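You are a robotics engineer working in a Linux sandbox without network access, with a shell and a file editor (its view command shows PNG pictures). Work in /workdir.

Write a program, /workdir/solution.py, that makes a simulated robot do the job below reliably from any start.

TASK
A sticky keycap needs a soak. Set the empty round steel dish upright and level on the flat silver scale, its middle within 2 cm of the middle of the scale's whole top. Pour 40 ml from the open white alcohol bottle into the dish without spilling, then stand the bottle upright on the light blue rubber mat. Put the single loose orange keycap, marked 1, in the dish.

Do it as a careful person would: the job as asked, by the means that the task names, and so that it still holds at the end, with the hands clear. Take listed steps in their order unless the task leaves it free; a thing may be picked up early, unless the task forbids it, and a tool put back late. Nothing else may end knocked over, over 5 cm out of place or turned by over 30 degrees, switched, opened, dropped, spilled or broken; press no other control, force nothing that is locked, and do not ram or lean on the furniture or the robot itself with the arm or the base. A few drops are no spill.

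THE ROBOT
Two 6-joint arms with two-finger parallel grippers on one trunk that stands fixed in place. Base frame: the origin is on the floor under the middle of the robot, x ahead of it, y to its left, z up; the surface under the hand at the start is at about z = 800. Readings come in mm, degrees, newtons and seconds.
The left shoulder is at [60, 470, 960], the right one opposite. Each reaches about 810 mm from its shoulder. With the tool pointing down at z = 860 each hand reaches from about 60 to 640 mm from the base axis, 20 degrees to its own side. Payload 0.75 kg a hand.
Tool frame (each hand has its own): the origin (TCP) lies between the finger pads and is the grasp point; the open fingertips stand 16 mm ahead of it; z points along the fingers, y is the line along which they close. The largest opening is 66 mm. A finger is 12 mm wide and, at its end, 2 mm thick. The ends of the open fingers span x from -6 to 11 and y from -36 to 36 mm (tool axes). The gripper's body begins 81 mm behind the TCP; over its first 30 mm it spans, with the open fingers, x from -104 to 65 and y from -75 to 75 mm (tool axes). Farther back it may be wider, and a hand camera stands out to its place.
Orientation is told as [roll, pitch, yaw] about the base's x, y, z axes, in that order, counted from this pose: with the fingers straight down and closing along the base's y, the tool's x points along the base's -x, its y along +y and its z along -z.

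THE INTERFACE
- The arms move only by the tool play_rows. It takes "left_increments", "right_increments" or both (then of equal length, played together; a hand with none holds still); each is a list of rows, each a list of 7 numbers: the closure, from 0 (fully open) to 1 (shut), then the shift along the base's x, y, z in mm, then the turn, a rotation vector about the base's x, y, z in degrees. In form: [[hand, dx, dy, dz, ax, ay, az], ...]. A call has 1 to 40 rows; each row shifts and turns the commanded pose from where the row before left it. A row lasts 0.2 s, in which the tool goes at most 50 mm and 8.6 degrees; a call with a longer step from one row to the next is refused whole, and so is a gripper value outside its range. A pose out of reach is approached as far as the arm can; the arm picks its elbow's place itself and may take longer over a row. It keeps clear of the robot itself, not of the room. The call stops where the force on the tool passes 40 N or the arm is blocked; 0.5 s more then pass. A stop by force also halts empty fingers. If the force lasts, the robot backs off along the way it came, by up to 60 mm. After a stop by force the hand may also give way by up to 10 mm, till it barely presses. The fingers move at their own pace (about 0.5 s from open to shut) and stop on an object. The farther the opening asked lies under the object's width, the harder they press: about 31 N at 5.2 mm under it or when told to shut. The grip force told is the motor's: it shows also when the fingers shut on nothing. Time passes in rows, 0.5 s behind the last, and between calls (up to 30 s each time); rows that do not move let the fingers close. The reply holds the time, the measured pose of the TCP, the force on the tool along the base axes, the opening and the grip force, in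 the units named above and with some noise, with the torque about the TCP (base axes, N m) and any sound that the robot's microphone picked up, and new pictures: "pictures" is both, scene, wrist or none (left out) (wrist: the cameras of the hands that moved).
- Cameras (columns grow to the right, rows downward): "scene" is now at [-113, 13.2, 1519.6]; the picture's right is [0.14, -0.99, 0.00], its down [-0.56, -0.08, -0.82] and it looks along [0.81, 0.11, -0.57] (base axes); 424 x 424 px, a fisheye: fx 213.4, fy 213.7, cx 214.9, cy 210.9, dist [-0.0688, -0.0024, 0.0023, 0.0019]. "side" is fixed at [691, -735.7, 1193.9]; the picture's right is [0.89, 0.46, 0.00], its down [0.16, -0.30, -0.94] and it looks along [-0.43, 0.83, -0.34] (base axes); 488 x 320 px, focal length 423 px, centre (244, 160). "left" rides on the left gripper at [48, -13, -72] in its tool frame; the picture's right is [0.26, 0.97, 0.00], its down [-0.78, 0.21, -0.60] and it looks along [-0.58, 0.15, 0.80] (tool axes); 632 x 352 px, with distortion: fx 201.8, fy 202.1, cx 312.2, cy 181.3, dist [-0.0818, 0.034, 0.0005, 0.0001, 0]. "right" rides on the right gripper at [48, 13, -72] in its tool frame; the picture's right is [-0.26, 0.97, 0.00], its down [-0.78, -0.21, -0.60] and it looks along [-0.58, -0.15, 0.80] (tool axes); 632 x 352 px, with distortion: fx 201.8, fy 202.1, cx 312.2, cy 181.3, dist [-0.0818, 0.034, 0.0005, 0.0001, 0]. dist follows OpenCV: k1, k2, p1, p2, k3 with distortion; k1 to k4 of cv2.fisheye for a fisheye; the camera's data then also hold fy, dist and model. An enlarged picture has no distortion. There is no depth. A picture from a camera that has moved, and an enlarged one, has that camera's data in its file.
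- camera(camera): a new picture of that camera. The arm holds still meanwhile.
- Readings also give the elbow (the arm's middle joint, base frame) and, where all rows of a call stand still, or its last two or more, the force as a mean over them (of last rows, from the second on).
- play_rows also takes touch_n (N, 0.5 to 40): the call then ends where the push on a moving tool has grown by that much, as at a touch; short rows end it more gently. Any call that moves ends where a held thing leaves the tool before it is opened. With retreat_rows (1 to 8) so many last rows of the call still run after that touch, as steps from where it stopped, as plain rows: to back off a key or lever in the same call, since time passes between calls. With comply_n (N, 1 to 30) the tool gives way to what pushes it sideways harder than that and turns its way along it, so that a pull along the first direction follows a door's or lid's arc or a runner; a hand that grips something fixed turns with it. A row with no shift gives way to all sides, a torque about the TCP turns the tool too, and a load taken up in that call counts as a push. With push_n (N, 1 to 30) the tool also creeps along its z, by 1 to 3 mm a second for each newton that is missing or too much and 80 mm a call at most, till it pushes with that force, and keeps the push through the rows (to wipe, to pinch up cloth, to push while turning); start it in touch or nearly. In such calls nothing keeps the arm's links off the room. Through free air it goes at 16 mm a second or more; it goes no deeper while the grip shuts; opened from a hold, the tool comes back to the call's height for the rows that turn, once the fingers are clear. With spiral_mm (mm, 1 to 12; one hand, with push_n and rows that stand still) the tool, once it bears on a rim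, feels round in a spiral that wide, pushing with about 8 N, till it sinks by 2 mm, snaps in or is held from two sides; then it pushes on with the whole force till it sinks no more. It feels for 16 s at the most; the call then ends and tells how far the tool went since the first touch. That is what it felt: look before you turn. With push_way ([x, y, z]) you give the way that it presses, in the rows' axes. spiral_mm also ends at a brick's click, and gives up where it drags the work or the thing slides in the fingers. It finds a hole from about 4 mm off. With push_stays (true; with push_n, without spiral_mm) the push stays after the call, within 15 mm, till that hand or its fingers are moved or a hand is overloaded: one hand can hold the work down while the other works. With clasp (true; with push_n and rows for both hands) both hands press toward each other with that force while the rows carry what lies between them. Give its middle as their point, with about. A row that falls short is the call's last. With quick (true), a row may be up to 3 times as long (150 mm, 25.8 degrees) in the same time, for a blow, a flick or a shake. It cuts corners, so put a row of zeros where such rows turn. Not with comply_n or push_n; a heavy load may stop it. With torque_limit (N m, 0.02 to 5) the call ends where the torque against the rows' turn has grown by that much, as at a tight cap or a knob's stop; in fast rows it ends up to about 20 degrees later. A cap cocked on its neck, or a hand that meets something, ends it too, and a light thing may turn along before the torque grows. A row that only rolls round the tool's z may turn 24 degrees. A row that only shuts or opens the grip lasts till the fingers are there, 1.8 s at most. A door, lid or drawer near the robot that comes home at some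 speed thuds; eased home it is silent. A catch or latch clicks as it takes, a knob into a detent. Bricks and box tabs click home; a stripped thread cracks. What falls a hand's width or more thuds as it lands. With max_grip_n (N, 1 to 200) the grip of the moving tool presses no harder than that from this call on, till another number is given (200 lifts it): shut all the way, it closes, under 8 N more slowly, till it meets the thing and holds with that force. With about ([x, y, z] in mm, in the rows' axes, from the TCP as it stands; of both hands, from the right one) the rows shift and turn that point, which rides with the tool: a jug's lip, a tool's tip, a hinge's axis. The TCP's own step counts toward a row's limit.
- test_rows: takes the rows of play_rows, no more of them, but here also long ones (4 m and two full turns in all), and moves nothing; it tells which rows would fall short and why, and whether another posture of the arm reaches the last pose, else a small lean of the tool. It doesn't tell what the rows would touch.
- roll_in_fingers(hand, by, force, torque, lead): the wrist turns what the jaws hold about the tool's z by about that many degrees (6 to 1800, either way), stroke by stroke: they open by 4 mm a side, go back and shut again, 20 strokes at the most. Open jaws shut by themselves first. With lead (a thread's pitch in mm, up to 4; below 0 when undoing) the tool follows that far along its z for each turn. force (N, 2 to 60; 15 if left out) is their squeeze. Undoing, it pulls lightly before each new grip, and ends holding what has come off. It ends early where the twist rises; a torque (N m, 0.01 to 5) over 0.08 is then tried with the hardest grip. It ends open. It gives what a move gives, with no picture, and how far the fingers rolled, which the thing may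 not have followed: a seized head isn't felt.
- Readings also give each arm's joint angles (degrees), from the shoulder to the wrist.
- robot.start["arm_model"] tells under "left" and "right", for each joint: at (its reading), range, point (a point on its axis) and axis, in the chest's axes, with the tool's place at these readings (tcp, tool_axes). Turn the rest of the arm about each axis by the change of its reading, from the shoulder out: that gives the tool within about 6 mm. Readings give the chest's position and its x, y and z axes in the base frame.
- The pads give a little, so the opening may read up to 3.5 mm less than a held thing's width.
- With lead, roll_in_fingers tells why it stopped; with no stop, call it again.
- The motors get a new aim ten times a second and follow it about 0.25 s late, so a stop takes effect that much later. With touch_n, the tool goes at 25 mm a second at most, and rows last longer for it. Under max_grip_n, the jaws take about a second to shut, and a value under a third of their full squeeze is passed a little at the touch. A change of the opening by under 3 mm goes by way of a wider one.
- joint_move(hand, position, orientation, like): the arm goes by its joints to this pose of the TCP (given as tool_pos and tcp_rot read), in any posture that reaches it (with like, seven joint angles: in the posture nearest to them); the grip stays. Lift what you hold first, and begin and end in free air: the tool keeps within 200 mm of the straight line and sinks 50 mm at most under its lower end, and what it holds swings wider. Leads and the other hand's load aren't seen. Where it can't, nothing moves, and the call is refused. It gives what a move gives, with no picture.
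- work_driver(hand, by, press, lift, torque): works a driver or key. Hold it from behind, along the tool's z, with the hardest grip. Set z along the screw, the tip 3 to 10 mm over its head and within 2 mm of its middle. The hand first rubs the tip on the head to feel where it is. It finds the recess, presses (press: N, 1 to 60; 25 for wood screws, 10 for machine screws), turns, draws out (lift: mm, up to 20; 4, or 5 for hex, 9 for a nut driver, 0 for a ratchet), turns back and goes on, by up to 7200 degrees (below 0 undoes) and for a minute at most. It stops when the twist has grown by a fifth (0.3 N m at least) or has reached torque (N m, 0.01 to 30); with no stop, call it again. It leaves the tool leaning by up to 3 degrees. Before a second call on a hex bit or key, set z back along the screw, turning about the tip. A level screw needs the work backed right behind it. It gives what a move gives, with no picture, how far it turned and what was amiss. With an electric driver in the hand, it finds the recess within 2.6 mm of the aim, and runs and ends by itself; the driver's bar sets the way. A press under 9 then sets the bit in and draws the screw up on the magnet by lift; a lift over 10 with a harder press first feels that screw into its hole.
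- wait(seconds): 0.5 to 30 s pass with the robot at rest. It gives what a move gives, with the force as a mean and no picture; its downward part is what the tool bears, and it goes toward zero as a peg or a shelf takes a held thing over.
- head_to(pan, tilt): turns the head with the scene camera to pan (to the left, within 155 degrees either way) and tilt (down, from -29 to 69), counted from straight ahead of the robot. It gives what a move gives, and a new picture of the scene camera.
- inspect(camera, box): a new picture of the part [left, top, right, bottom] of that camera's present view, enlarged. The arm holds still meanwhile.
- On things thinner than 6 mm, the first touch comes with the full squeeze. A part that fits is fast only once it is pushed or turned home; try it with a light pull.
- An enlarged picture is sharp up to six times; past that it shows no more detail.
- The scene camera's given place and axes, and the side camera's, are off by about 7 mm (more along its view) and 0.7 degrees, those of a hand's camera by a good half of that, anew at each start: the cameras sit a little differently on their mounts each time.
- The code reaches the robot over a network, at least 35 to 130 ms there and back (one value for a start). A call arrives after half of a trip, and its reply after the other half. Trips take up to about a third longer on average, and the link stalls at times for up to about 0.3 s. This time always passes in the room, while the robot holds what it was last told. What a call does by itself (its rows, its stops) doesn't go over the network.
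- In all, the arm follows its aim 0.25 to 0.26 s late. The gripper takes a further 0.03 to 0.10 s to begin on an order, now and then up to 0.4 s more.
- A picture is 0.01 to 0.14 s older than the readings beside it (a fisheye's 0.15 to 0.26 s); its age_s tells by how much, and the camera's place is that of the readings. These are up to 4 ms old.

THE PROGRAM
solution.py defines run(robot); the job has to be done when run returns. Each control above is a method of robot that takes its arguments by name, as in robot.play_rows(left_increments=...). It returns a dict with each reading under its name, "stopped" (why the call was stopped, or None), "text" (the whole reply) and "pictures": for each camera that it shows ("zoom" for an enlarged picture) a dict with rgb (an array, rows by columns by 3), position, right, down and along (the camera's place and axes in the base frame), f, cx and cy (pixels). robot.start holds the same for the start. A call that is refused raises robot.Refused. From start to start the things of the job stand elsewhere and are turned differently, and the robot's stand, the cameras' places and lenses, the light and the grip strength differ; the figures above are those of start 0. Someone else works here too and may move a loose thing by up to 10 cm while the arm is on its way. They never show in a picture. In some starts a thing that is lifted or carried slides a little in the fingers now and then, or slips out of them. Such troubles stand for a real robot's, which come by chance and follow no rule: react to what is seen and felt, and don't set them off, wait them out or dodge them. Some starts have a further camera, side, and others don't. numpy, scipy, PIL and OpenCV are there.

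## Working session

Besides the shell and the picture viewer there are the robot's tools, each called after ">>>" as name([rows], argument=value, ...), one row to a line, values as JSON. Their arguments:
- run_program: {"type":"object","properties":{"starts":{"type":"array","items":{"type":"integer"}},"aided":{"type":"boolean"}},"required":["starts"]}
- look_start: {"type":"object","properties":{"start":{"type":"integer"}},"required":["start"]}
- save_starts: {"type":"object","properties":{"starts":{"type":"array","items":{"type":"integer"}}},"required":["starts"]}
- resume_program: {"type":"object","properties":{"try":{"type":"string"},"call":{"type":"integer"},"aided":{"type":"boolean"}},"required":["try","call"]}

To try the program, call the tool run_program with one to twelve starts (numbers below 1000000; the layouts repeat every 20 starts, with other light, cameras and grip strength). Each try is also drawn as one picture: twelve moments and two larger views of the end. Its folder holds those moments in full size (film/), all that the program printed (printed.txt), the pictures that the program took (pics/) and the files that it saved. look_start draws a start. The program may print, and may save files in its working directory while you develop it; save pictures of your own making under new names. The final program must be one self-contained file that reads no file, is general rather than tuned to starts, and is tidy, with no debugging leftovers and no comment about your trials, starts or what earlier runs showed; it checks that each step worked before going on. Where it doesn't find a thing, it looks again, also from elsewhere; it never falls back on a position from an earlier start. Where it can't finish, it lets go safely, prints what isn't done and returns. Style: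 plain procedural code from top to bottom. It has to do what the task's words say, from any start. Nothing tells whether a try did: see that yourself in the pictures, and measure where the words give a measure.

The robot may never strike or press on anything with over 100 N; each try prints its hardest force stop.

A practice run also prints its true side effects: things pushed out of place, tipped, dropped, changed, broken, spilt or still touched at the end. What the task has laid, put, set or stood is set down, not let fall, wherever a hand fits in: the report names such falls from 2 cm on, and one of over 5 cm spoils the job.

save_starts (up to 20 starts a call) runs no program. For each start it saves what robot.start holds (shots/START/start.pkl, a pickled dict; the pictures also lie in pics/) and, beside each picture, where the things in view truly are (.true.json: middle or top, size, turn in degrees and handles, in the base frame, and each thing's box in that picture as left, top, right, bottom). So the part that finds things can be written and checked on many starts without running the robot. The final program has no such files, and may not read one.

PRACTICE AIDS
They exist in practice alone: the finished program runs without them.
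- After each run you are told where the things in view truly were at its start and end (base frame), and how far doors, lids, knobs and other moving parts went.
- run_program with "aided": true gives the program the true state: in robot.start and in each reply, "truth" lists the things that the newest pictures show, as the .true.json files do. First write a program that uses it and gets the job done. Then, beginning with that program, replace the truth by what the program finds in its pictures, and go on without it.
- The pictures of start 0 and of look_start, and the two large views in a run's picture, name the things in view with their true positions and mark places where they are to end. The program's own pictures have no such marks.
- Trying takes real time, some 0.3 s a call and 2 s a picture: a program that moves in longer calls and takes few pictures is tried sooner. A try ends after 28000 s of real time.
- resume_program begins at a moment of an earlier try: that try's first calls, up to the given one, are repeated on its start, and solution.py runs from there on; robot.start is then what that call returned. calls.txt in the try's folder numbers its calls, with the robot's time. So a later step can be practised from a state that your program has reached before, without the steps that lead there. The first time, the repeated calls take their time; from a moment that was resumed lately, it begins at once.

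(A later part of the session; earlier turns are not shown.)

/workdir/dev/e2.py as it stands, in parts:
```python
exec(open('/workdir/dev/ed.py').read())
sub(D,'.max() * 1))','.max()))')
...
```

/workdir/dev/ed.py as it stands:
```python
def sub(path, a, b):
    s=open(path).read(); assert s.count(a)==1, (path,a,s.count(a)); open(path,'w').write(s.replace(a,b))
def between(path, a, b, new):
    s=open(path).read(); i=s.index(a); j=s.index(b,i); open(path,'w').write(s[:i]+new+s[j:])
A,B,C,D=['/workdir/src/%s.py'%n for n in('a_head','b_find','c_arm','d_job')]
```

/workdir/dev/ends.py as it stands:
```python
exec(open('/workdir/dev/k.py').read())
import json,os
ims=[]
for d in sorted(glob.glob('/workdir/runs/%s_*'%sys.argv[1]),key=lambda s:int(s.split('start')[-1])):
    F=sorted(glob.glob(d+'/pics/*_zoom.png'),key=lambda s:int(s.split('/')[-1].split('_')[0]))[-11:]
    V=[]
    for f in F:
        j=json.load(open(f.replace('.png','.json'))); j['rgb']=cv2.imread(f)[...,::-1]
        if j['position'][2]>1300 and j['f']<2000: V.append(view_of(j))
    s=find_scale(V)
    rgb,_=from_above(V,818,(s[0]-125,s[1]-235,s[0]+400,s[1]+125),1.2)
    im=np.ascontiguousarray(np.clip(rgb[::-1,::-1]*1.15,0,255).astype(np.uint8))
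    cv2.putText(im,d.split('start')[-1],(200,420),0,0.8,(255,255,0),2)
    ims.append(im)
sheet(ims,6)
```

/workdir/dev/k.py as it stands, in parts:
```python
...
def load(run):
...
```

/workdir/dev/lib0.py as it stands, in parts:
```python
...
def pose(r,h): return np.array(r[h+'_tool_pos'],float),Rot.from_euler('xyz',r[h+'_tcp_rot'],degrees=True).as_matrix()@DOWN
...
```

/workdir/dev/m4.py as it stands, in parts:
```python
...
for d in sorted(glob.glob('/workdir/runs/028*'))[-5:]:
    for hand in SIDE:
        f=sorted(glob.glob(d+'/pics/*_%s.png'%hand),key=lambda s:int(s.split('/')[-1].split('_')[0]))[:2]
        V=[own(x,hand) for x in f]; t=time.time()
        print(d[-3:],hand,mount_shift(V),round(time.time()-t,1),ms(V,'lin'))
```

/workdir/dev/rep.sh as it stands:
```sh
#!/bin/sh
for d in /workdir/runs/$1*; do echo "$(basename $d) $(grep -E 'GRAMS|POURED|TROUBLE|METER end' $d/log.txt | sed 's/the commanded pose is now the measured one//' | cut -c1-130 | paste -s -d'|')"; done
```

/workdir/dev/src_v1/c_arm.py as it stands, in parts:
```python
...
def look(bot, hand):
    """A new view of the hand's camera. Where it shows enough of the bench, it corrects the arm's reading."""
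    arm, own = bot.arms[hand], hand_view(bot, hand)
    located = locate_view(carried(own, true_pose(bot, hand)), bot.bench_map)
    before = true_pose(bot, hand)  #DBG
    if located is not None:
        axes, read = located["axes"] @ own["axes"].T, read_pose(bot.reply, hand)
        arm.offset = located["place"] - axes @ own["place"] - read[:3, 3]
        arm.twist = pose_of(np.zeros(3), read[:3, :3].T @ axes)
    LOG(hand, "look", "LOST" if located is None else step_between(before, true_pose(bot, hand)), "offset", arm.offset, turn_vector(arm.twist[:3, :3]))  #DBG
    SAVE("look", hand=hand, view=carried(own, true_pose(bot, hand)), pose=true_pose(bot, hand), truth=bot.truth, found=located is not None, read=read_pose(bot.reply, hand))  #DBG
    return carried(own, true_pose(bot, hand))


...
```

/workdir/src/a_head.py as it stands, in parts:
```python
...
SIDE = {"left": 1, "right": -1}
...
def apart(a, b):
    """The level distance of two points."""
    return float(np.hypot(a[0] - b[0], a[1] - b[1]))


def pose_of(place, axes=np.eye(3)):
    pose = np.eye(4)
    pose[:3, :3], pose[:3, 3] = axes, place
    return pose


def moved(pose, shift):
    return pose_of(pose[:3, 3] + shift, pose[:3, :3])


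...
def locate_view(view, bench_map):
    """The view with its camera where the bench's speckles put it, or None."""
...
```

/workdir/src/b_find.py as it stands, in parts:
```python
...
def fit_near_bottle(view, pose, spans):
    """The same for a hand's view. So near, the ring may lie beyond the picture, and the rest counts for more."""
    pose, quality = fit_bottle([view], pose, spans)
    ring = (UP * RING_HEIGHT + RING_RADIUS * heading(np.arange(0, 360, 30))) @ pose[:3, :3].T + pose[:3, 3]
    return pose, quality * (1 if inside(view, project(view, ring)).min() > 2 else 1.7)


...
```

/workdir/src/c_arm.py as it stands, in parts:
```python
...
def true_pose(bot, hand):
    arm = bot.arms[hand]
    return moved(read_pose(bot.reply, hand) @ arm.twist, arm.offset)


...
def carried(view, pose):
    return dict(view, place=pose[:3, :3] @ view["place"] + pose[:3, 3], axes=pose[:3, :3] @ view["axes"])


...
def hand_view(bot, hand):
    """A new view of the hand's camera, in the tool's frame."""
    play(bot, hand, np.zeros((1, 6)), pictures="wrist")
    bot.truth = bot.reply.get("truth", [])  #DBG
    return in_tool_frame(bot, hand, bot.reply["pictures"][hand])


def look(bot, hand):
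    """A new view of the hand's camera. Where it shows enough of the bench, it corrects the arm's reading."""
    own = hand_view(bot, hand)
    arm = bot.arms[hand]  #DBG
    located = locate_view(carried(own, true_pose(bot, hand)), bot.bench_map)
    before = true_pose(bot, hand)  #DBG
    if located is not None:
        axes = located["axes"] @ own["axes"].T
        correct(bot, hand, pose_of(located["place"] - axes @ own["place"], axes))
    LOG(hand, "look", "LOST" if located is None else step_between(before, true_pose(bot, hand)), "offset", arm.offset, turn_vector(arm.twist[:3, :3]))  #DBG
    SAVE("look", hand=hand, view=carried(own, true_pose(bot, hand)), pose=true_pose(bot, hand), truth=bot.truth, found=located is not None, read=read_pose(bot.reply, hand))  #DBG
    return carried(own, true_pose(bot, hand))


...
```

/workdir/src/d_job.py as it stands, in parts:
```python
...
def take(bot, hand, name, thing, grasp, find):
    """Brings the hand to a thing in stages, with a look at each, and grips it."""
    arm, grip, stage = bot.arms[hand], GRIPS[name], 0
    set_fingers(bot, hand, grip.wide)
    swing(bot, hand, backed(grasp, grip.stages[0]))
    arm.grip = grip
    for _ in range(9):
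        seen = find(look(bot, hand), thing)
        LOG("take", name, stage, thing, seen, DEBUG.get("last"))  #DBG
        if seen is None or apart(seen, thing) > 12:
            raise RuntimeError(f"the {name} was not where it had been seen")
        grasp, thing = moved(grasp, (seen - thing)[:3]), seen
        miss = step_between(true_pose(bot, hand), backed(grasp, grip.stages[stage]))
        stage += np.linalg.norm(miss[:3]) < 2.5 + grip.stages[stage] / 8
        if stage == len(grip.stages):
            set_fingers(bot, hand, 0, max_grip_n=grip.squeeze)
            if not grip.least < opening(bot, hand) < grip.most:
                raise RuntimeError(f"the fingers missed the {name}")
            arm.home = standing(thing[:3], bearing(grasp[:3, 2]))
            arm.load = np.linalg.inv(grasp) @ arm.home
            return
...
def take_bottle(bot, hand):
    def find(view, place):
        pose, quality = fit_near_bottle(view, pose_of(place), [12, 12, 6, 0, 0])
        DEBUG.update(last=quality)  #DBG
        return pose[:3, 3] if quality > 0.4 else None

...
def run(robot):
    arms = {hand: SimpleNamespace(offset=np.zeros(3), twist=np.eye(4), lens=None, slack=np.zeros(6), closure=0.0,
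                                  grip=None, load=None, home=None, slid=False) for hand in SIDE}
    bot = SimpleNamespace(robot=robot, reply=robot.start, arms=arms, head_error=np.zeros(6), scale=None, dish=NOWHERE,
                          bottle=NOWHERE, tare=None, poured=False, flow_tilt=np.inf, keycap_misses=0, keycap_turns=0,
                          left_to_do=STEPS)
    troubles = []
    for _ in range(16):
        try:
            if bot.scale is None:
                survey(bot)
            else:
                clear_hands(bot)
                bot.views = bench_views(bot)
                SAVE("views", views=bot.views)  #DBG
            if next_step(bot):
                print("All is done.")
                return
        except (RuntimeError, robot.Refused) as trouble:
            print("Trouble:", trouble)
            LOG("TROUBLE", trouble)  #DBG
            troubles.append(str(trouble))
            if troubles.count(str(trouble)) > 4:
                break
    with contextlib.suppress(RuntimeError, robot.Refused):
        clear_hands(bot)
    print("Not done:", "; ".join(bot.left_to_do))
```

>>> run_program(starts=[119,118,121,127,102,105,106,108,110,111,114,112])

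```text
start 119: the program ran to its end; ended at 539 s after 471 calls; force stops 0; side effects: none; picture: runs/029_start119/film.png
truly, at the start (base frame, mm): rinsing dish middle [472.0, 392.0, 815.0], turned -164.0 degrees; parts scale pan top [418.0, 120.0, 818.0], turned -90.0 degrees; alcohol bottle middle [291.0, -15.0, 864.0], turned -23.0 degrees; silicone mat middle [640.0, 50.0, 801.0], turned -89.0 degrees; number keycap middle [380.0, -150.0, 804.0], turned -90.0 degrees; dish top [472.0, 392.0, 804.0], turned -164.0 degrees; parts scale tare button middle [314.0, 65.0, 819.0], slid to -0.0 (shut 0.0, open 2.0); parts scale middle [400.0, 120.0, 809.0], turned -90.0 degrees; board brush middle [565.0, 0.0, 807.0], turned -84.0 degrees
truly, at the end (base frame, mm): rinsing dish middle [399.0, 119.0, 833.0], turned 157.0 degrees; parts scale pan top [418.0, 120.0, 818.0], turned -90.0 degrees; alcohol bottle middle [631.0, -55.0, 867.0], turned -70.0 degrees; silicone mat middle [640.0, 50.0, 801.0], turned -89.0 degrees; number keycap middle [404.0, 124.0, 826.0], turned -33.0 degrees; dish top [399.0, 119.0, 822.0], turned 157.0 degrees
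truly, parts that move: parts scale tare button slides from 0 (shut) to 2 (open) mm: -0 at the start, -0 to -0 on the way, -0 at the end; solder spool turns from 0 (shut) to 360 (open) degrees: 0 at the start, 0 to 0 on the way, 0 at the end; leg turns from 0 (shut) to 4 (open) degrees: -0 at the start, -0 to -0 on the way, -0 at the end
All is done.

start 118: the program ran to its end; ended at 498 s after 455 calls; force stops 0; side effects: none; picture: runs/029_start118/film.png
truly, at the start (base frame, mm): rinsing dish middle [267.0, 386.0, 815.0], turned 138.0 degrees; parts scale pan top [368.0, 120.0, 818.0], turned -90.0 degrees; alcohol bottle middle [252.0, -72.0, 864.0], turned 152.0 degrees; silicone mat middle [590.0, 50.0, 801.0], turned -89.0 degrees; number keycap middle [330.0, -150.0, 804.0], turned -90.0 degrees; dish top [267.0, 386.0, 804.0], turned 138.0 degrees; parts scale tare button middle [264.0, 65.0, 819.0], slid to -0.0 (shut 0.0, open 2.0); parts scale middle [350.0, 120.0, 809.0], turned -90.0 degrees; board brush middle [515.0, 0.0, 807.0], turned -84.0 degrees; green row board middle [590.0, 120.0, 805.0], turned -87.0 degrees; pair of tweezers middle [600.0, -162.0, 804.0], turned -6.0 degrees; leg middle [592.0, -167.0, 804.0], turned to -0.0 degrees (shut 0.0, open 4.0); solder wire dispenser middle [728.0, 80.0, 807.0], turned 82.0 degrees; led board middle [720.0, -140.0, 802.0], turned -95.0 degrees; lid middle [630.0, 490.0, 808.0], turned -90.0 degrees
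truly, at the end (base frame, mm): rinsing dish middle [348.0, 121.0, 833.0], turned 118.0 degrees; parts scale pan top [368.0, 120.0, 818.0], turned -90.0 degrees; alcohol bottle middle [582.0, -54.0, 867.0], turned 123.0 degrees; silicone mat middle [590.0, 50.0, 801.0], turned -89.0 degrees; number keycap middle [350.0, 125.0, 826.0], turned -116.0 degrees; dish top [348.0, 121.0, 822.0], turned 118.0 degrees
truly, parts that move: parts scale tare button slides from 0 (shut) to 2 (open) mm: -0 at the start, -0 to -0 on the way, -0 at the end; leg turns from 0 (shut) to 4 (open) degrees: -0 at the start, -0 to -0 on the way, -0 at the end; solder spool turns from 0 (shut) to 360 (open) degrees: 0 at the start, 0 to 0 on the way, 0 at the end; reflow plate dial turns from 0 (shut) to 180 (open) degrees: 0 at the start, 0 to 0 on the way, 0 at the end
Trouble: the dish was not where it had been seen
All is done.

start 121: the program ran to its end; ended at 563 s after 490 calls; force stops 0; side effects: none; picture: runs/029_start121/film.png
truly, at the start (base frame, mm): rinsing dish middle [251.0, 324.0, 815.0], turned 137.0 degrees; parts scale pan top [368.0, 120.0, 818.0], turned -90.0 degrees; alcohol bottle middle [260.0, -81.0, 864.0], turned -117.0 degrees; silicone mat middle [589.0, 18.0, 801.0], turned 88.0 degrees; number keycap middle [330.0, -150.0, 804.0], turned -90.0 degrees; dish top [251.0, 324.0, 804.0], turned 137.0 degrees; parts scale tare button middle [264.0, 65.0, 819.0], slid to -0.0 (shut 0.0, open 2.0); parts scale middle [350.0, 120.0, 809.0], turned -90.0 degrees; green row board middle [585.0, -52.0, 805.0], turned 90.0 degrees; pair of tweezers middle [600.0, -162.0, 804.0], turned -6.0 degrees; leg middle [592.0, -167.0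, 804.0], turned to -0.0 degrees (shut 0.0, open 4.0); board brush middle [667.0, 64.0, 807.0], turned 93.0 degrees; solder wire dispenser middle [728.0, 80.0, 807.0], turned 82.0 degrees; led board middle [720.0, -140.0, 802.0], turned -95.0 degrees
truly, at the end (base frame, mm): rinsing dish middle [349.0, 118.0, 833.0], turned 154.0 degrees; parts scale pan top [368.0, 120.0, 818.0], turned -90.0 degrees; alcohol bottle middle [525.0, -87.0, 867.0], turned -153.0 degrees; silicone mat middle [589.0, 18.0, 801.0], turned 88.0 degrees; number keycap middle [351.0, 125.0, 826.0], turned -118.0 degrees; dish top [349.0, 118.0, 822.0], turned 154.0 degrees
truly, parts that move: parts scale tare button slides from 0 (shut) to 2 (open) mm: -0 at the start, -0 to -0 on the way, -0 at the end; leg turns from 0 (shut) to 4 (open) degrees: -0 at the start, -0 to -0 on the way, -0 at the end; solder spool turns from 0 (shut) to 360 (open) degrees: 0 at the start, 0 to 0 on the way, 0 at the end
Trouble: the bottle has slid in the fingers
All is done.

start 127: the program ran to its end; ended at 533 s after 464 calls; force stops 0; side effects: none; picture: runs/029_start127/film.png
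truly, at the start (base frame, mm): rinsing dish middle [340.0, 260.0, 815.0], turned -166.0 degrees; parts scale pan top [368.0, 20.0, 818.0], turned -90.0 degrees; alcohol bottle middle [264.0, -168.0, 864.0], turned -115.0 degrees; silicone mat middle [590.0, -50.0, 801.0], turned -89.0 degrees; number keycap middle [330.0, -250.0, 804.0], turned -90.0 degrees; dish top [340.0, 260.0, 804.0], turned -166.0 degrees; parts scale tare button middle [264.0, -35.0, 819.0], slid to -0.0 (shut 0.0, open 2.0); parts scale middle [350.0, 20.0, 809.0], turned -90.0 degrees; board brush middle [515.0, -100.0, 807.0], turned -84.0 degrees; green row board middle [590.0, 20.0, 805.0], turned -87.0 degrees; pair of tweezers middle [600.0, -263.0, 804.0], turned -6.0 degrees; leg middle [592.0, -267.0, 804.0], turned to -0.0 degrees (shut 0.0, open 4.0)
truly, at the end (base frame, mm): rinsing dish middle [346.0, 19.0, 833.0], turned 170.0 degrees; parts scale pan top [368.0, 20.0, 818.0], turned -90.0 degrees; alcohol bottle middle [581.0, -152.0, 867.0], turned -144.0 degrees; silicone mat middle [590.0, -50.0, 801.0], turned -89.0 degrees; number keycap middle [347.0, 25.0, 826.0], turned -29.0 degrees; dish top [346.0, 19.0, 822.0], turned 170.0 degrees
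truly, parts that move: parts scale tare button slides from 0 (shut) to 2 (open) mm: -0 at the start, -0 to -0 on the way, -0 at the end; leg turns from 0 (shut) to 4 (open) degrees: -0 at the start, -0 to -0 on the way, -0 at the end; solder spool turns from 0 (shut) to 360 (open) degrees: 0 at the start, 0 to 0 on the way, 0 at the end; reflow plate dial turns from 0 (shut) to 180 (open) degrees: 0 at the start, 0 to 0 on the way, 0 at the end
Trouble: the bottle was not where it had been seen
Trouble: the bottle was not where it had been seen
Trouble: the bottle was not where it had been seen
All is done.

start 102: the program ran to its end; ended at 506 s after 469 calls; force stops 0; side effects: none; picture: runs/029_start102/film.png
truly, at the start (base frame, mm): rinsing dish middle [253.0, 344.0, 815.0], turned 19.0 degrees; parts scale pan top [368.0, 70.0, 818.0], turned -90.0 degrees; alcohol bottle middle [268.0, -244.0, 864.0], turned 173.0 degrees; silicone mat middle [590.0, 0.0, 801.0], turned -89.0 degrees; number keycap middle [330.0, -200.0, 804.0], turned -90.0 degrees; dish top [253.0, 344.0, 804.0], turned 19.0 degrees; parts scale middle [350.0, 70.0, 809.0], turned -90.0 degrees; parts scale tare button middle [264.0, 15.0, 819.0], slid to -0.0 (shut 0.0, open 2.0); green row board middle [590.0, 70.0, 805.0], turned -87.0 degrees; board brush middle [515.0, -50.0, 807.0], turned -84.0 degrees; iron lead middle [677.0, 282.0, 807.0]; pair of tweezers middle [600.0, -212.0, 804.0], turned -6.0 degrees; leg middle [592.0, -217.0, 804.0], turned to -0.0 degrees (shut 0.0, open 4.0)
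truly, at the end (base frame, mm): rinsing dish middle [348.0, 70.0, 833.0], turned 34.0 degrees; parts scale pan top [368.0, 70.0, 818.0], turned -90.0 degrees; alcohol bottle middle [583.0, -102.0, 867.0], turned 156.0 degrees; silicone mat middle [590.0, 0.0, 801.0], turned -89.0 degrees; number keycap middle [351.0, 76.0, 826.0], turned -115.0 degrees; dish top [348.0, 70.0, 822.0], turned 34.0 degrees
truly, parts that move: parts scale tare button slides from 0 (shut) to 2 (open) mm: -0 at the start, -0 to -0 on the way, -0 at the end; leg turns from 0 (shut) to 4 (open) degrees: -0 at the start, -0 to -0 on the way, -0 at the end; solder spool turns from 0 (shut) to 360 (open) degrees: 0 at the start, 0 to 0 on the way, 0 at the end; reflow plate dial turns from 0 (shut) to 180 (open) degrees: 0 at the start, 0 to 0 on the way, 0 at the end
All is done.

start 105: the program ran to its end; ended at 490 s after 434 calls; force stops 0; side effects: none; picture: runs/029_start105/film.png
truly, at the start (base frame, mm): rinsing dish middle [290.0, 281.0, 815.0], turned -146.0 degrees; parts scale pan top [368.0, 70.0, 818.0], turned -90.0 degrees; alcohol bottle middle [266.0, -208.0, 864.0], turned -15.0 degrees; silicone mat middle [590.0, 0.0, 801.0], turned -89.0 degrees; number keycap middle [330.0, -200.0, 804.0], turned -90.0 degrees; dish top [290.0, 281.0, 804.0], turned -146.0 degrees; parts scale middle [350.0, 70.0, 809.0], turned -90.0 degrees; parts scale tare button middle [264.0, 15.0, 819.0], slid to -0.0 (shut 0.0, open 2.0); board brush middle [515.0, -50.0, 807.0], turned -84.0 degrees; green row board middle [590.0, 70.0, 805.0], turned -87.0 degrees; pair of tweezers middle [600.0, -213.0, 804.0], turned -6.0 degrees; leg middle [592.0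, -217.0, 804.0], turned to -0.0 degrees (shut 0.0, open 4.0); iron lead middle [677.0, 282.0, 807.0]
truly, at the end (base frame, mm): rinsing dish middle [350.0, 69.0, 833.0], turned -169.0 degrees; parts scale pan top [368.0, 70.0, 818.0], turned -90.0 degrees; alcohol bottle middle [579.0, -102.0, 867.0], turned -33.0 degrees; silicone mat middle [590.0, 0.0, 801.0], turned -89.0 degrees; number keycap middle [354.0, 77.0, 826.0], turned -122.0 degrees; dish top [350.0, 69.0, 822.0], turned -169.0 degrees
truly, parts that move: parts scale tare button slides from 0 (shut) to 2 (open) mm: -0 at the start, -0 to -0 on the way, -0 at the end; leg turns from 0 (shut) to 4 (open) degrees: -0 at the start, -0 to -0 on the way, -0 at the end; reflow plate dial turns from 0 (shut) to 180 (open) degrees: 0 at the start, 0 to 0 on the way, 0 at the end; solder spool turns from 0 (shut) to 360 (open) degrees: 0 at the start, 0 to 0 on the way, 0 at the end
All is done.

start 106: the program ran to its end; ended at 479 s after 414 calls; force stops 0; side effects: none; picture: runs/029_start106/film.png
truly, at the start (base frame, mm): rinsing dish middle [307.0, 303.0, 815.0], turned 34.0 degrees; parts scale pan top [368.0, 70.0, 818.0], turned -90.0 degrees; alcohol bottle middle [385.0, -172.0, 864.0], turned 26.0 degrees; silicone mat middle [590.0, 0.0, 801.0], turned -89.0 degrees; number keycap middle [330.0, -200.0, 804.0], turned -90.0 degrees; dish top [307.0, 303.0, 804.0], turned 34.0 degrees; parts scale tare button middle [264.0, 15.0, 819.0], slid to -0.0 (shut 0.0, open 2.0); parts scale middle [350.0, 70.0, 809.0], turned -90.0 degrees; board brush middle [515.0, -50.0, 807.0], turned -84.0 degrees; pair of tweezers middle [600.0, -212.0, 804.0],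 turned -6.0 degrees; leg middle [592.0, -217.0, 804.0], turned to -0.0 degrees (shut 0.0, open 4.0); green row board middle [590.0, 70.0, 805.0], turned -87.0 degrees
truly, at the end (base frame, mm): rinsing dish middle [349.0, 70.0, 833.0], turned 12.0 degrees; parts scale pan top [368.0, 70.0, 818.0], turned -90.0 degrees; alcohol bottle middle [583.0, -102.0, 867.0], turned 15.0 degrees; silicone mat middle [590.0, 0.0, 801.0], turned -89.0 degrees; number keycap middle [353.0, 74.0, 826.0], turned -119.0 degrees; dish top [349.0, 70.0, 822.0], turned 12.0 degrees
truly, parts that move: parts scale tare button slides from 0 (shut) to 2 (open) mm: -0 at the start, -0 to -0 on the way, -0 at the end; leg turns from 0 (shut) to 4 (open) degrees: -0 at the start, -0 to -0 on the way, -0 at the end; solder spool turns from 0 (shut) to 360 (open) degrees: 0 at the start, 0 to 0 on the way, 0 at the end; reflow plate dial turns from 0 (shut) to 180 (open) degrees: 0 at the start, 0 to 0 on the way, 0 at the end
All is done.

start 108: the program ran to its end; ended at 492 s after 457 calls; force stops 0; side effects: none; picture: runs/029_start108/film.png
truly, at the start (base frame, mm): rinsing dish middle [435.0, 409.0, 815.0], turned 39.0 degrees; parts scale pan top [368.0, 120.0, 818.0], turned -90.0 degrees; alcohol bottle middle [442.0, -128.0, 864.0], turned -7.0 degrees; silicone mat middle [590.0, 50.0, 801.0], turned -89.0 degrees; number keycap middle [330.0, -150.0, 804.0], turned -90.0 degrees; dish top [435.0, 409.0, 804.0], turned 39.0 degrees; parts scale tare button middle [264.0, 65.0, 819.0], slid to -0.0 (shut 0.0, open 2.0); parts scale middle [350.0, 120.0, 809.0], turned -90.0 degrees; board brush middle [515.0, 0.0, 807.0], turned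 -84.0 degrees; pair of tweezers middle [600.0, -162.0, 804.0], turned -6.0 degrees; leg middle [592.0, -167.0, 804.0], turned to -0.0 degrees (shut 0.0, open 4.0); green row board middle [590.0, 120.0, 805.0], turned -87.0 degrees; lid middle [630.0, 490.0, 808.0], turned -90.0 degrees; iron lead middle [677.0, 332.0, 807.0]; lid middle [720.0, 490.0, 845.0], turned -90.0 degrees; flux jar middle [720.0, 490.0, 824.0], turned -90.0 degrees
truly, at the end (base frame, mm): rinsing dish middle [348.0, 121.0, 833.0], turned -2.0 degrees; parts scale pan top [368.0, 120.0, 818.0], turned -90.0 degrees; alcohol bottle middle [581.0, -55.0, 867.0], turned -15.0 degrees; silicone mat middle [590.0, 50.0, 801.0], turned -89.0 degrees; number keycap middle [350.0, 130.0, 826.0], turned -117.0 degrees; dish top [348.0, 121.0, 822.0], turned -2.0 degrees
truly, parts that move: parts scale tare button slides from 0 (shut) to 2 (open) mm: -0 at the start, -0 to -0 on the way, -0 at the end; leg turns from 0 (shut) to 4 (open) degrees: -0 at the start, -0 to -0 on the way, -0 at the end; solder spool turns from 0 (shut) to 360 (open) degrees: 0 at the start, 0 to 0 on the way, 0 at the end; reflow plate dial turns from 0 (shut) to 180 (open) degrees: 0 at the start, 0 to 0 on the way, 0 at the end
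All is done.

start 110: the program ran to its end; ended at 499 s after 456 calls; force stops 0; side effects: none; picture: runs/029_start110/film.png
truly, at the start (base frame, mm): rinsing dish middle [282.0, 368.0, 815.0], turned -96.0 degrees; parts scale pan top [368.0, 70.0, 818.0], turned -90.0 degrees; alcohol bottle middle [240.0, -73.0, 864.0], turned 52.0 degrees; silicone mat middle [590.0, 0.0, 801.0], turned -89.0 degrees; number keycap middle [330.0, -200.0, 804.0], turned -90.0 degrees; dish top [282.0, 368.0, 804.0], turned -96.0 degrees; parts scale tare button middle [264.0, 15.0, 819.0], slid to -0.0 (shut 0.0, open 2.0); parts scale middle [350.0, 70.0, 809.0], turned -90.0 degrees; board brush middle [515.0, -50.0, 807.0], turned -84.0 degrees; green row board middle [590.0, 70.0, 805.0], turned -87.0 degrees; iron lead middle [677.0, 282.0, 807.0]; lid middle [630.0, 440.0, 808.0], turned -90.0 degrees; lid middle [720.0, 440.0, 845.0], turned -90.0 degrees; pair of tweezers middle [600.0, -213.0, 804.0], turned -6.0 degrees; leg middle [592.0, -217.0, 804.0], turned to -0.0 degrees (shut 0.0, open 4.0)
truly, at the end (base frame, mm): rinsing dish middle [347.0, 69.0, 833.0], turned -110.0 degrees; parts scale pan top [368.0, 70.0, 818.0], turned -90.0 degrees; alcohol bottle middle [583.0, -104.0, 867.0], turned 13.0 degrees; silicone mat middle [590.0, 0.0, 801.0], turned -89.0 degrees; number keycap middle [351.0, 74.0, 826.0], turned -29.0 degrees; dish top [347.0, 69.0, 822.0], turned -110.0 degrees
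truly, parts that move: parts scale tare button slides from 0 (shut) to 2 (open) mm: -0 at the start, -0 to -0 on the way, -0 at the end; leg turns from 0 (shut) to 4 (open) degrees: -0 at the start, -0 to -0 on the way, -0 at the end; solder spool turns from 0 (shut) to 360 (open) degrees: 0 at the start, 0 to 0 on the way, 0 at the end; reflow plate dial turns from 0 (shut) to 180 (open) degrees: 0 at the start, 0 to 0 on the way, 0 at the end
Trouble: the dish was not where it had been seen
All is done.

start 111: the program ran to its end; ended at 490 s after 466 calls; force stops 0; side effects: none; picture: runs/029_start111/film.png
truly, at the start (base frame, mm): rinsing dish middle [256.0, 267.0, 815.0], turned 69.0 degrees; parts scale pan top [368.0, 70.0, 818.0], turned -90.0 degrees; alcohol bottle middle [327.0, -253.0, 864.0], turned 97.0 degrees; silicone mat middle [590.0, 0.0, 801.0], turned -89.0 degrees; number keycap middle [330.0, -200.0, 804.0], turned -90.0 degrees; dish top [256.0, 267.0, 804.0], turned 69.0 degrees; parts scale middle [350.0, 70.0, 809.0], turned -90.0 degrees; parts scale tare button middle [264.0, 15.0, 819.0], slid to -0.0 (shut 0.0, open 2.0); board brush middle [515.0, -50.0, 807.0], turned -84.0 degrees; green row board middle [590.0, 70.0, 805.0], turned -87.0 degrees; pair of tweezers middle [600.0, -212.0, 804.0], turned -6.0 degrees; leg middle [592.0, -217.0, 804.0], turned to -0.0 degrees (shut 0.0, open 4.0); iron lead middle [677.0, 282.0, 807.0]
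truly, at the end (base frame, mm): rinsing dish middle [349.0, 70.0, 833.0], turned 63.0 degrees; parts scale pan top [368.0, 70.0, 818.0], turned -90.0 degrees; alcohol bottle middle [581.0, -103.0, 867.0], turned 88.0 degrees; silicone mat middle [590.0, 0.0, 801.0], turned -89.0 degrees; number keycap middle [353.0, 73.0, 826.0], turned -30.0 degrees; dish top [349.0, 70.0, 822.0], turned 63.0 degrees
truly, parts that move: parts scale tare button slides from 0 (shut) to 2 (open) mm: -0 at the start, -0 to -0 on the way, -0 at the end; leg turns from 0 (shut) to 4 (open) degrees: -0 at the start, -0 to -0 on the way, -0 at the end; solder spool turns from 0 (shut) to 360 (open) degrees: 0 at the start, 0 to 0 on the way, 0 at the end; reflow plate dial turns from 0 (shut) to 180 (open) degrees: 0 at the start, 0 to 0 on the way, 0 at the end
Trouble: the dish was not where it had been seen
All is done.

start 114: the program ran to its end; ended at 497 s after 432 calls; force stops 0; side effects: none; picture: runs/029_start114/film.png
truly, at the start (base frame, mm): rinsing dish middle [482.0, 263.0, 815.0], turned 93.0 degrees; parts scale pan top [418.0, 20.0, 818.0], turned -90.0 degrees; alcohol bottle middle [468.0, -263.0, 864.0], turned -20.0 degrees; silicone mat middle [640.0, -50.0, 801.0], turned -89.0 degrees; number keycap middle [380.0, -250.0, 804.0], turned -90.0 degrees; dish top [482.0, 263.0, 804.0], turned 93.0 degrees; parts scale tare button middle [314.0, -35.0, 819.0], slid to -0.0 (shut 0.0, open 2.0); parts scale middle [400.0, 20.0, 809.0], turned -90.0 degrees; board brush middle [565.0, -100.0, 807.0], turned -84.0 degrees; green row board middle [640.0, 20.0, 805.0], turned -87.0 degrees; pair of tweezers middle [650.0, -262.0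, 804.0], turned -6.0 degrees; leg middle [642.0, -267.0, 804.0], turned to -0.0 degrees (shut 0.0, open 4.0)
truly, at the end (base frame, mm): rinsing dish middle [398.0, 19.0, 833.0], turned 64.0 degrees; parts scale pan top [418.0, 20.0, 818.0], turned -90.0 degrees; alcohol bottle middle [632.0, -154.0, 867.0], turned -24.0 degrees; silicone mat middle [640.0, -50.0, 801.0], turned -89.0 degrees; number keycap middle [400.0, 24.0, 826.0], turned -37.0 degrees; dish top [398.0, 19.0, 822.0], turned 64.0 degrees
truly, parts that move: parts scale tare button slides from 0 (shut) to 2 (open) mm: -0 at the start, -0 to -0 on the way, -0 at the end; leg turns from 0 (shut) to 4 (open) degrees: -0 at the start, -0 to -0 on the way, -0 at the end; solder spool turns from 0 (shut) to 360 (open) degrees: 0 at the start, 0 to 0 on the way, 0 at the end
All is done.

start 112: the program ran to its end; ended at 494 s after 473 calls; force stops 0; side effects: none; picture: runs/029_start112/film.png
truly, at the start (base frame, mm): rinsing dish middle [446.0, 312.0, 815.0], turned 168.0 degrees; parts scale pan top [368.0, 70.0, 818.0], turned -90.0 degrees; alcohol bottle middle [314.0, -115.0, 864.0], turned 154.0 degrees; silicone mat middle [590.0, 0.0, 801.0], turned -89.0 degrees; number keycap middle [330.0, -200.0, 804.0], turned -90.0 degrees; dish top [446.0, 312.0, 804.0], turned 168.0 degrees; parts scale tare button middle [264.0, 15.0, 819.0], slid to -0.0 (shut 0.0, open 2.0); parts scale middle [350.0, 70.0, 809.0], turned -90.0 degrees; board brush middle [515.0, -50.0, 807.0], turned -84.0 degrees; green row board middle [590.0, 70.0, 805.0], turned -87.0 degrees; iron lead middle [677.0, 282.0, 807.0]; pair of tweezers middle [600.0, -213.0, 804.0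], turned -6.0 degrees; leg middle [592.0, -217.0, 804.0], turned to -0.0 degrees (shut 0.0, open 4.0); lid middle [630.0, 440.0, 808.0], turned -90.0 degrees
truly, at the end (base frame, mm): rinsing dish middle [348.0, 66.0, 833.0], turned 138.0 degrees; parts scale pan top [368.0, 70.0, 818.0], turned -90.0 degrees; alcohol bottle middle [582.0, -103.0, 867.0], turned 130.0 degrees; silicone mat middle [590.0, 0.0, 801.0], turned -89.0 degrees; number keycap middle [353.0, 72.0, 826.0], turned -28.0 degrees; dish top [348.0, 66.0, 822.0], turned 138.0 degrees
truly, parts that move: parts scale tare button slides from 0 (shut) to 2 (open) mm: -0 at the start, -0 to -0 on the way, -0 at the end; leg turns from 0 (shut) to 4 (open) degrees: -0 at the start, -0 to -0 on the way, -0 at the end; solder spool turns from 0 (shut) to 360 (open) degrees: 0 at the start, 0 to 0 on the way, 0 at the end; reflow plate dial turns from 0 (shut) to 180 (open) degrees: 0 at the start, 0 to 0 on the way, 0 at the end
All is done.
```

```bash
cd /workdir; dev/rep.sh 029; python3 dev/ends.py 029; grep -nE "LOST|take bottle|TROUBLE|search bottle" runs/029_start127/log.txt | head -20 | cut -c1-150; sed -n 1,14p runs/029_start127/log.txt | cut -c1-170; grep -nE "in hand|TROUBLE|spot|set down" runs/029_start121/log.txt | cut -c1-130 | grep -B4 -A12 TROUBLE
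```

```text
029_start102 METER end [71, 72] 307.10|POURED 32|GRAMS 34 503.30
029_start105 METER end [67, 69, 69, 70, 70, 71, 71, 71, 72] 291.60|POURED 31|GRAMS 32 486.30
029_start106 METER end [66, 67, 68, 68, 69, 69, 70, 70, 71, 71, 71, 71, 71, 72] 270.40|POURED 31|GRAMS 32 475.40
029_start108 METER end [68, 69, 70, 70, 71, 71, 72] 277.90|POURED 32|GRAMS 33 488.60
029_start110 TROUBLE the dish was not where it had been seen|METER end [71, 72] 295.00|POURED 30|GRAMS 32 496.40
029_start111 TROUBLE the dish was not where it had been seen|METER end [71, 72] 296.30|POURED 30|GRAMS 31 486.80
029_start112 METER end [71, 72] 290.40|POURED 33|GRAMS 34 490.90
029_start114 METER end [70, 71, 71, 71, 72] 290.90|POURED 30|GRAMS 32 493.30
029_start118 TROUBLE the dish was not where it had been seen|METER end [71, 71, 71, 71, 71, 71, 72] 297.30|POURED 30|GRAMS 31 494.90
029_start119 METER end [69, 69, 69, 70, 71, 71, 71, 72] 300.80|POURED 32|GRAMS 33 535.20
029_start121 TROUBLE the bottle has slid in the fingers|METER end [68, 68, 69, 69, 70, 70, 71, 71, 71, 71, 72] 370.80|POURED 31|GRAMS 32 559.90
029_start127 TROUBLE the bottle was not where it had been seen|TROUBLE the bottle was not where it had been seen|TROUBLE the bottle was not where it had been seen|METER end [71, 72] 336.70|POURED 31|GRAMS 32 529.90
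87:search bottle [ 274.  -169.9  800. ] None [0.87, 0.14, 0.13, 0.28, -0.01]
91:right look LOST offset [ 5.8 -0.9 -1.3] [2.1 2.6 0.3]
92:take bottle 0 [ 274.  -169.9  800. ] [ 285.  -182.9  792. ] 0.61
93:TROUBLE the bottle was not where it had been seen
102:search bottle [ 274.  -169.9  800. ] None [0.87, 0.13, 0.12, 0.27, -0.01]
106:right look LOST offset [ 5.8 -0.9 -1.3] [2.1 2.6 0.3]
107:take bottle 0 [ 274.  -169.9  800. ] [ 284.5 -182.9  791.5] 0.60
108:TROUBLE the bottle was not where it had been seen
117:search bottle [ 274.  -169.9  800. ] None [0.87, 0.14, 0.12, 0.28, -0.01]
121:right look LOST offset [ 5.8 -0.9 -1.3] [2.1 2.6 0.3]
122:take bottle 0 [ 274.  -169.9  800. ] [ 284.5 -183.4  792. ] 0.60
123:TROUBLE the bottle was not where it had been seen
132:search bottle [ 274.  -169.9  800. ] None [0.88, 0.14, 0.12, 0.29, -0.01]
137:take bottle 0 [ 274.  -169.9  800. ] [ 274.  -169.9  800.5] 0.74
140:take bottle 1 [ 274.  -169.9  800.5] [ 274.  -168.4  800. ] 0.74
143:take bottle 2 [ 274.  -168.4  800. ] [ 274.  -169.9  799.5] 0.71
146:take bottle 2 [ 274.  -169.9  799.5] [ 274.  -169.4  800.5] 0.74
304:right look LOST offset [6.5 7.4 2.4] [-3.2  0.5 -0.1]
308:right look LOST offset [6.5 7.4 2.4] [-3.2  0.5 -0.1]
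312:right look LOST offset [6.5 7.4 2.4] [-3.2  0.5 -0.1]
left fingers 66.00 66.00 0.10
swing lowest 1082.21 room 22.23
left t 6.50 rows 19 to [ 250.  480. 1120.] miss [-0.8  0.7  3.8 -0.7 -0.4 -0. ] F [10.9 -0.4  7.6] j [  3. -31. 107.  -0. 104.   3.] w 66.00 
left mount [-3.   0.8  3.4] 0.71
right fingers 66.00 66.00 0.00
swing lowest 1042.44 room 22.23
right t 15.20 rows 24 to [ 250. -480. 1120.] miss [-0.2 -1.4  7.5  0.9 -0.3  0.1] F [9.7 1.3 6.7] j [ -3. -31. 107.   0. 104.  -3.] w 66.00 
right mount [ 3.8 -3.6  2.6] 0.70
scale [360.3  17.2  -0. ] [-0.  -0.   7.1 -0.2 -0.6  0. ]
left look [12.3 -3.9  5.6  2.3  2.3 -5.1] offset [12.3 -3.9  5.6] [-2.3  2.3  5.1]
right look [ 5.8 -0.9 -1.3 -2.1  2.6 -0.3] offset [ 5.8 -0.9 -1.3] [2.1 2.6 0.3]
check scale [-0. -0.  0.]
search dish [351.  258.8 800. ] None 0.80
left fingers 26 25.90 0.00
118:in hand [11.1  0.2 61.3] -54.50 0.68 true None shift [-2.1 -0.1  0.3] drift 6.07 False
122:in hand [11.2  0.7 61.7] -54.00 0.67 true None shift [ 0.7 -0.5 -0.1] drift 6.82 False
126:in hand [11.1  0.2 61.3] -54.50 0.66 true None shift [-0.7  0.5  0.1] drift 6.07 False
130:in hand [11.8  0.3 91.4] -55.00 0.64 true None shift [24.7  1.5 17. ] drift 31.90 False
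131:TROUBLE the bottle has slid in the fingers
136:in hand [10.8  0.6 90.6] -53.50 0.61 true None shift [-0.7 -0.   0.1] drift 31.32 True
140:in hand [11.6  0.4 91.3] -54.50 0.63 true None shift [ 0.7  0.  -0.1] drift 31.90 True
144:in hand [11.6  0.4 91.3] -54.50 0.64 true None shift [-0.  0.  0.] drift 31.90 True
148:in hand [11.6  0.4 91.3] -54.50 0.63 true None shift [-0.  0.  0.] drift 31.90 True
152:in hand [12.5  0.1 91.6] -54.00 0.63 true None shift [ 1.   0.5 -0.5] drift 32.57 True
156:in hand [12.5  0.1 91.6] -54.00 0.65 true None shift [ 0.  0. -0.] drift 32.57 True
161:set down [-0.6 -0.4  0.4] true [None, None, None]
181:in hand [ 5.7  0.5 61.8] -53.50 0.71 true None shift [ 2.2 -0.5  0.3] drift 2.29 False
187:in hand [ 4.9  0.6 60.5] -56.00 0.72 true None shift [-3.  -0.5  1.5] drift 2.24 False
191:in hand [ 4.4  0.6 60. ] -56.50 0.69 true None shift [-1.  -0.   0.5] drift 3.14 False
195:in hand [ 4.9  0.1 60. ] -56.00 0.68 true None shift [ 0.5  0.5 -0.8] drift 2.04 False
199:in hand [ 5.8  0.5 62.2] -53.50 0.69 true None shift [ 3.8  0.  -1.1] drift 2.63 False
```

View /workdir/dev/o.png

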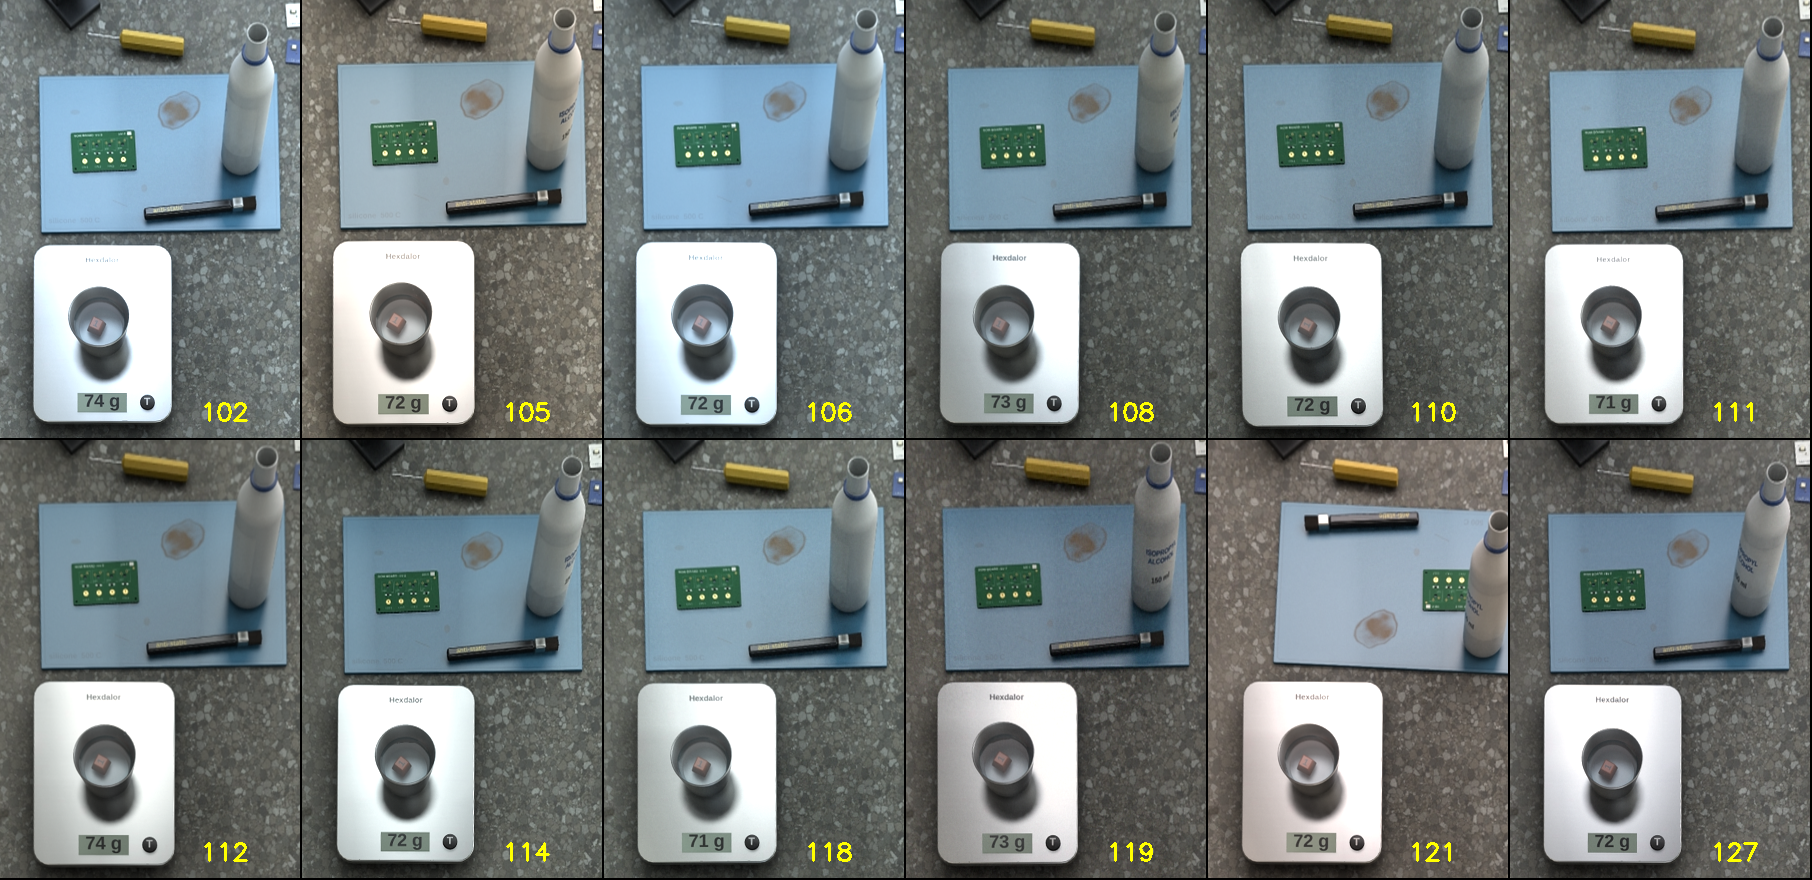

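```bash
cd /workdir && for d in runs/029*; do echo "$d $(grep -E '^left look' $d/log.txt | sed -n 2p | cut -c10-120) || $(grep -E '^right look \[' $d/log.txt | sed -n 2p| cut -c11-120)"; done; for s in 110 111 118; do grep -E "take dish|search dish" runs/029_start$s/log.txt | head -3 | cut -c1-140; done; grep -h RESTS runs/029*/log.txt
```

```text
runs/029_start102  [-0.7  0.3  1.8 -0.9  2.5  2.4] offset [-2.4  0.6  2.7] [ 3.4  0.4 -2.7] ||  [-6.3  3.2 -3.2 -2.   1.4  3.1] offset [-8.7  7.6 -4.2] [-1.9  2.2  0.3]
runs/029_start105  [ 3.8 -5.6 -1.9  0.1 -6.5 -3.7] offset [2.2 4.7 0.9] [ 0.  -2.7  6.8] ||  [-3.3  2.6 -0.6  0.3  1.3  3.3] offset [-3.9  8.  -0.9] [-1.7  0.3  1.7]
runs/029_start106  [-4.   7.8 -1.2  0.8  6.9  3.4] offset [-2.1  6.7  0.2] [-1.4  3.  -1. ] ||  [-1.7  3.5 -0.8 -0.3  0.4  2.1] offset [-2.2  8.2 -0.9] [-1.   0.7 -1.1]
runs/029_start108  [ 0.9  2.5 -0.3 -2.   0.9  1. ] offset [17.2 -2.1  0.8] [ 1.2  0.7 -1.7] ||  [ 12.7 -12.4   7.    1.4  -1.8  -6. ] offset [21.6 -6.5  9.2] [ 2.5 -2.7  3.9]
runs/029_start110  [ 5.2 -1.3  2.2  0.8 -2.3 -1.3] offset [1.5 2.  0.6] [ 0.8 -0.5  2.3] ||  [-6.1  0.  -0.1  1.3  1.5  1.4] offset [5.2 3.4 2.9] [-1.7  0.2  2.6]
runs/029_start111  [ 0.8  5.  -5.9  1.  -1.7 -1. ] offset [ 9.4  0.5 -2.4] [-2.2  1.3  3.2] ||  [ 2.9 -5.8  0.6 -0.5 -0.8 -2.5] offset [12.  -3.6  2.2] [ 1.5 -0.1 -3.2]
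runs/029_start112  [ 2.2 -4.7  1.6 -1.3 -3.3 -1.9] offset [ 0.8 -3.7  0.8] [ 1.6 -1.5  4.3] ||  [-7.4  6.5 -6.4 -1.1  1.9  6.9] offset [-8.9  4.2 -4.7] [-3.8  1.9  1.1]
runs/029_start114  [-0.5  4.6  0.4 -0.3  0.6  0.5] offset [ 5.2 -1.3 -0.7] [-0.4  0.4 -1.7] ||  [ 2.3 -9.7 -1.1 -2.4 -0.4 -3. ] offset [  3.2 -10.3   1.6] [2.4 0.4 6.2]
runs/029_start118  [ 1.2  0.5  0.9 -1.   0.2  0.7] offset [-3.5 -0.2  1.4] [ 2.1 -1.5 -3.2] ||  [-11.7   3.4 -10.2  -3.8   0.7   6.4] offset [-12.5   0.4  -9.6] [-2.   3.2 -3.7]
runs/029_start119  [ 1.6  1.8 -2.3  3.1  0.6  0. ] offset [ 2.5  1.4 -0.2] [-2.2 -0.9  3.4] ||  [-7.6  3.2 -7.3 -2.   0.7  4.5] offset [-2.9  0.2 -6.1] [-1.9  2.2 -2.6]
runs/029_start121  [-0.5  0.  -0.3 -0.8  0.   0.1] offset [-2.6 -4.4  0.1] [ 0.7 -1.1  0.6] ||  [-1.1 -0.5 -1.2 -1.  -0.1  1. ] offset [-10.6  -3.6  -1.7] [-0.2  0.5  2.9]
runs/029_start127  [ 1.5  3.6 -5.5  2.2 -2.5 -0.6] offset [13.8 -0.3  0.1] [-1.4 -0.7  6.5] ||  [0.9 5.1 3.8 3.5 2.  5.6] offset [6.7 4.2 2.5] [-3.8 -0.7 -1.2]
search dish [281.  371.2 800. ] None 0.79
take dish 0 [281.  371.2 800. ] [281.  371.2 800. ] 0.81
take dish 1 [281.  371.2 800. ] None 0.13
search dish [264.  266.2 800. ] None 0.82
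take dish 0 [264.  266.2 800. ] [319.2 203.2 800. ] 0.77
search dish [318.2 203.8 800. ] None 0.80
search dish [261.5 386.5 800. ] None 0.80
take dish 0 [261.5 386.5 800. ] [261.  385.8 800. ] 0.75
take dish 1 [261.  385.8 800. ] None 0.24
```

```bash
cd /workdir && for s in 110 118; do grep -E "search dish" runs/029_start$s/log.txt | head -2 | cut -c1-140; done; cat > dev/e3.py <<'E'
exec(open('/workdir/dev/ed.py').read())
sub(C,'''            for hand in SIDE:
                look(bot, hand)
''','')
sub(C,'''    own = hand_view(bot, hand)
    arm = bot.arms[hand]  #DBG
    located = locate_view(carried(own, true_pose(bot, hand)), bot.bench_map)
    before = true_pose(bot, hand)  #DBG
    if located is not None:
''','''    arm, own = bot.arms[hand], hand_view(bot, hand)
    located = locate_view(carried(own, true_pose(bot, hand)), bot.bench_map)
    before = true_pose(bot, hand)  #DBG
    arm.located = located is not None
    if arm.located:
''')
sub(D,'''        if seen is None or apart(seen, thing) > 12:
            raise RuntimeError(f"the {name} was not where it had been seen")
        grasp, thing = moved(grasp, (seen - thing)[:3]), seen
''','''        if seen is None or apart(seen, thing) > (12 if arm.located else 30):
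            raise RuntimeError(f"the {name} was not where it had been seen")
        if arm.located:
            grasp, thing = moved(grasp, (seen - thing)[:3]), seen
        else:
            arm.offset = arm.offset + (thing - seen)[:3]
''')
sub(D,'''"""Brings the hand to a thing in stages, with a look at each, and grips it."""''','''"""Brings the hand to a thing in stages, with a look at each, and grips it.

    Where a look shows too little of the bench, the thing itself is the landmark that corrects the arm's reading.
    """''')
sub(D,'[12, 12, 6, 0, 0]','[20, 20, 8, 0, 0]')
sub(D,'''lens=None, slack=np.zeros(6), closure=0.0,
                                  grip=None,''','''located=False, lens=None, slack=np.zeros(6),
                                  closure=0.0, grip=None,''')
E
python3 dev/e3.py; cat > dev/w127.py <<'E'
exec(open('/workdir/dev/k.py').read())
K=load('029_start127'); ims=[]
for n,k in enumerate(K):
    if k.tag=='look' and not k.found and k.pose[0,3]<290 and k.hand=='right':
        for sp in ([12,12,6,0,0],[20,20,8,0,0]):
            t=time.time(); p,q=fit_near_bottle(k.view,pose_of([274,-169.9,800]),sp); print(p[:3,3],q,round(time.time()-t,2))
E
python3 dev/w127.py
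```

```text
search dish [281.  371.2 800. ] None 0.79
search dish [313.8 277.8 800. ] None 0.80
search dish [261.5 386.5 800. ] None 0.80
search dish [273.8 313.8 800. ] None 0.85
[ 285.  -182.9  792. ] 0.611281640384788 0.13
[ 285.  -182.9  792. ] 0.611281640384788 0.17
[ 284.5 -182.9  791.5] 0.6018506598056113 0.12
[ 284.5 -182.9  791.5] 0.6018506598056113 0.17
[ 284.5 -183.4  792. ] 0.5977690264919095 0.12
[ 284.5 -183.4  792. ] 0.5977690264919095 0.18
```

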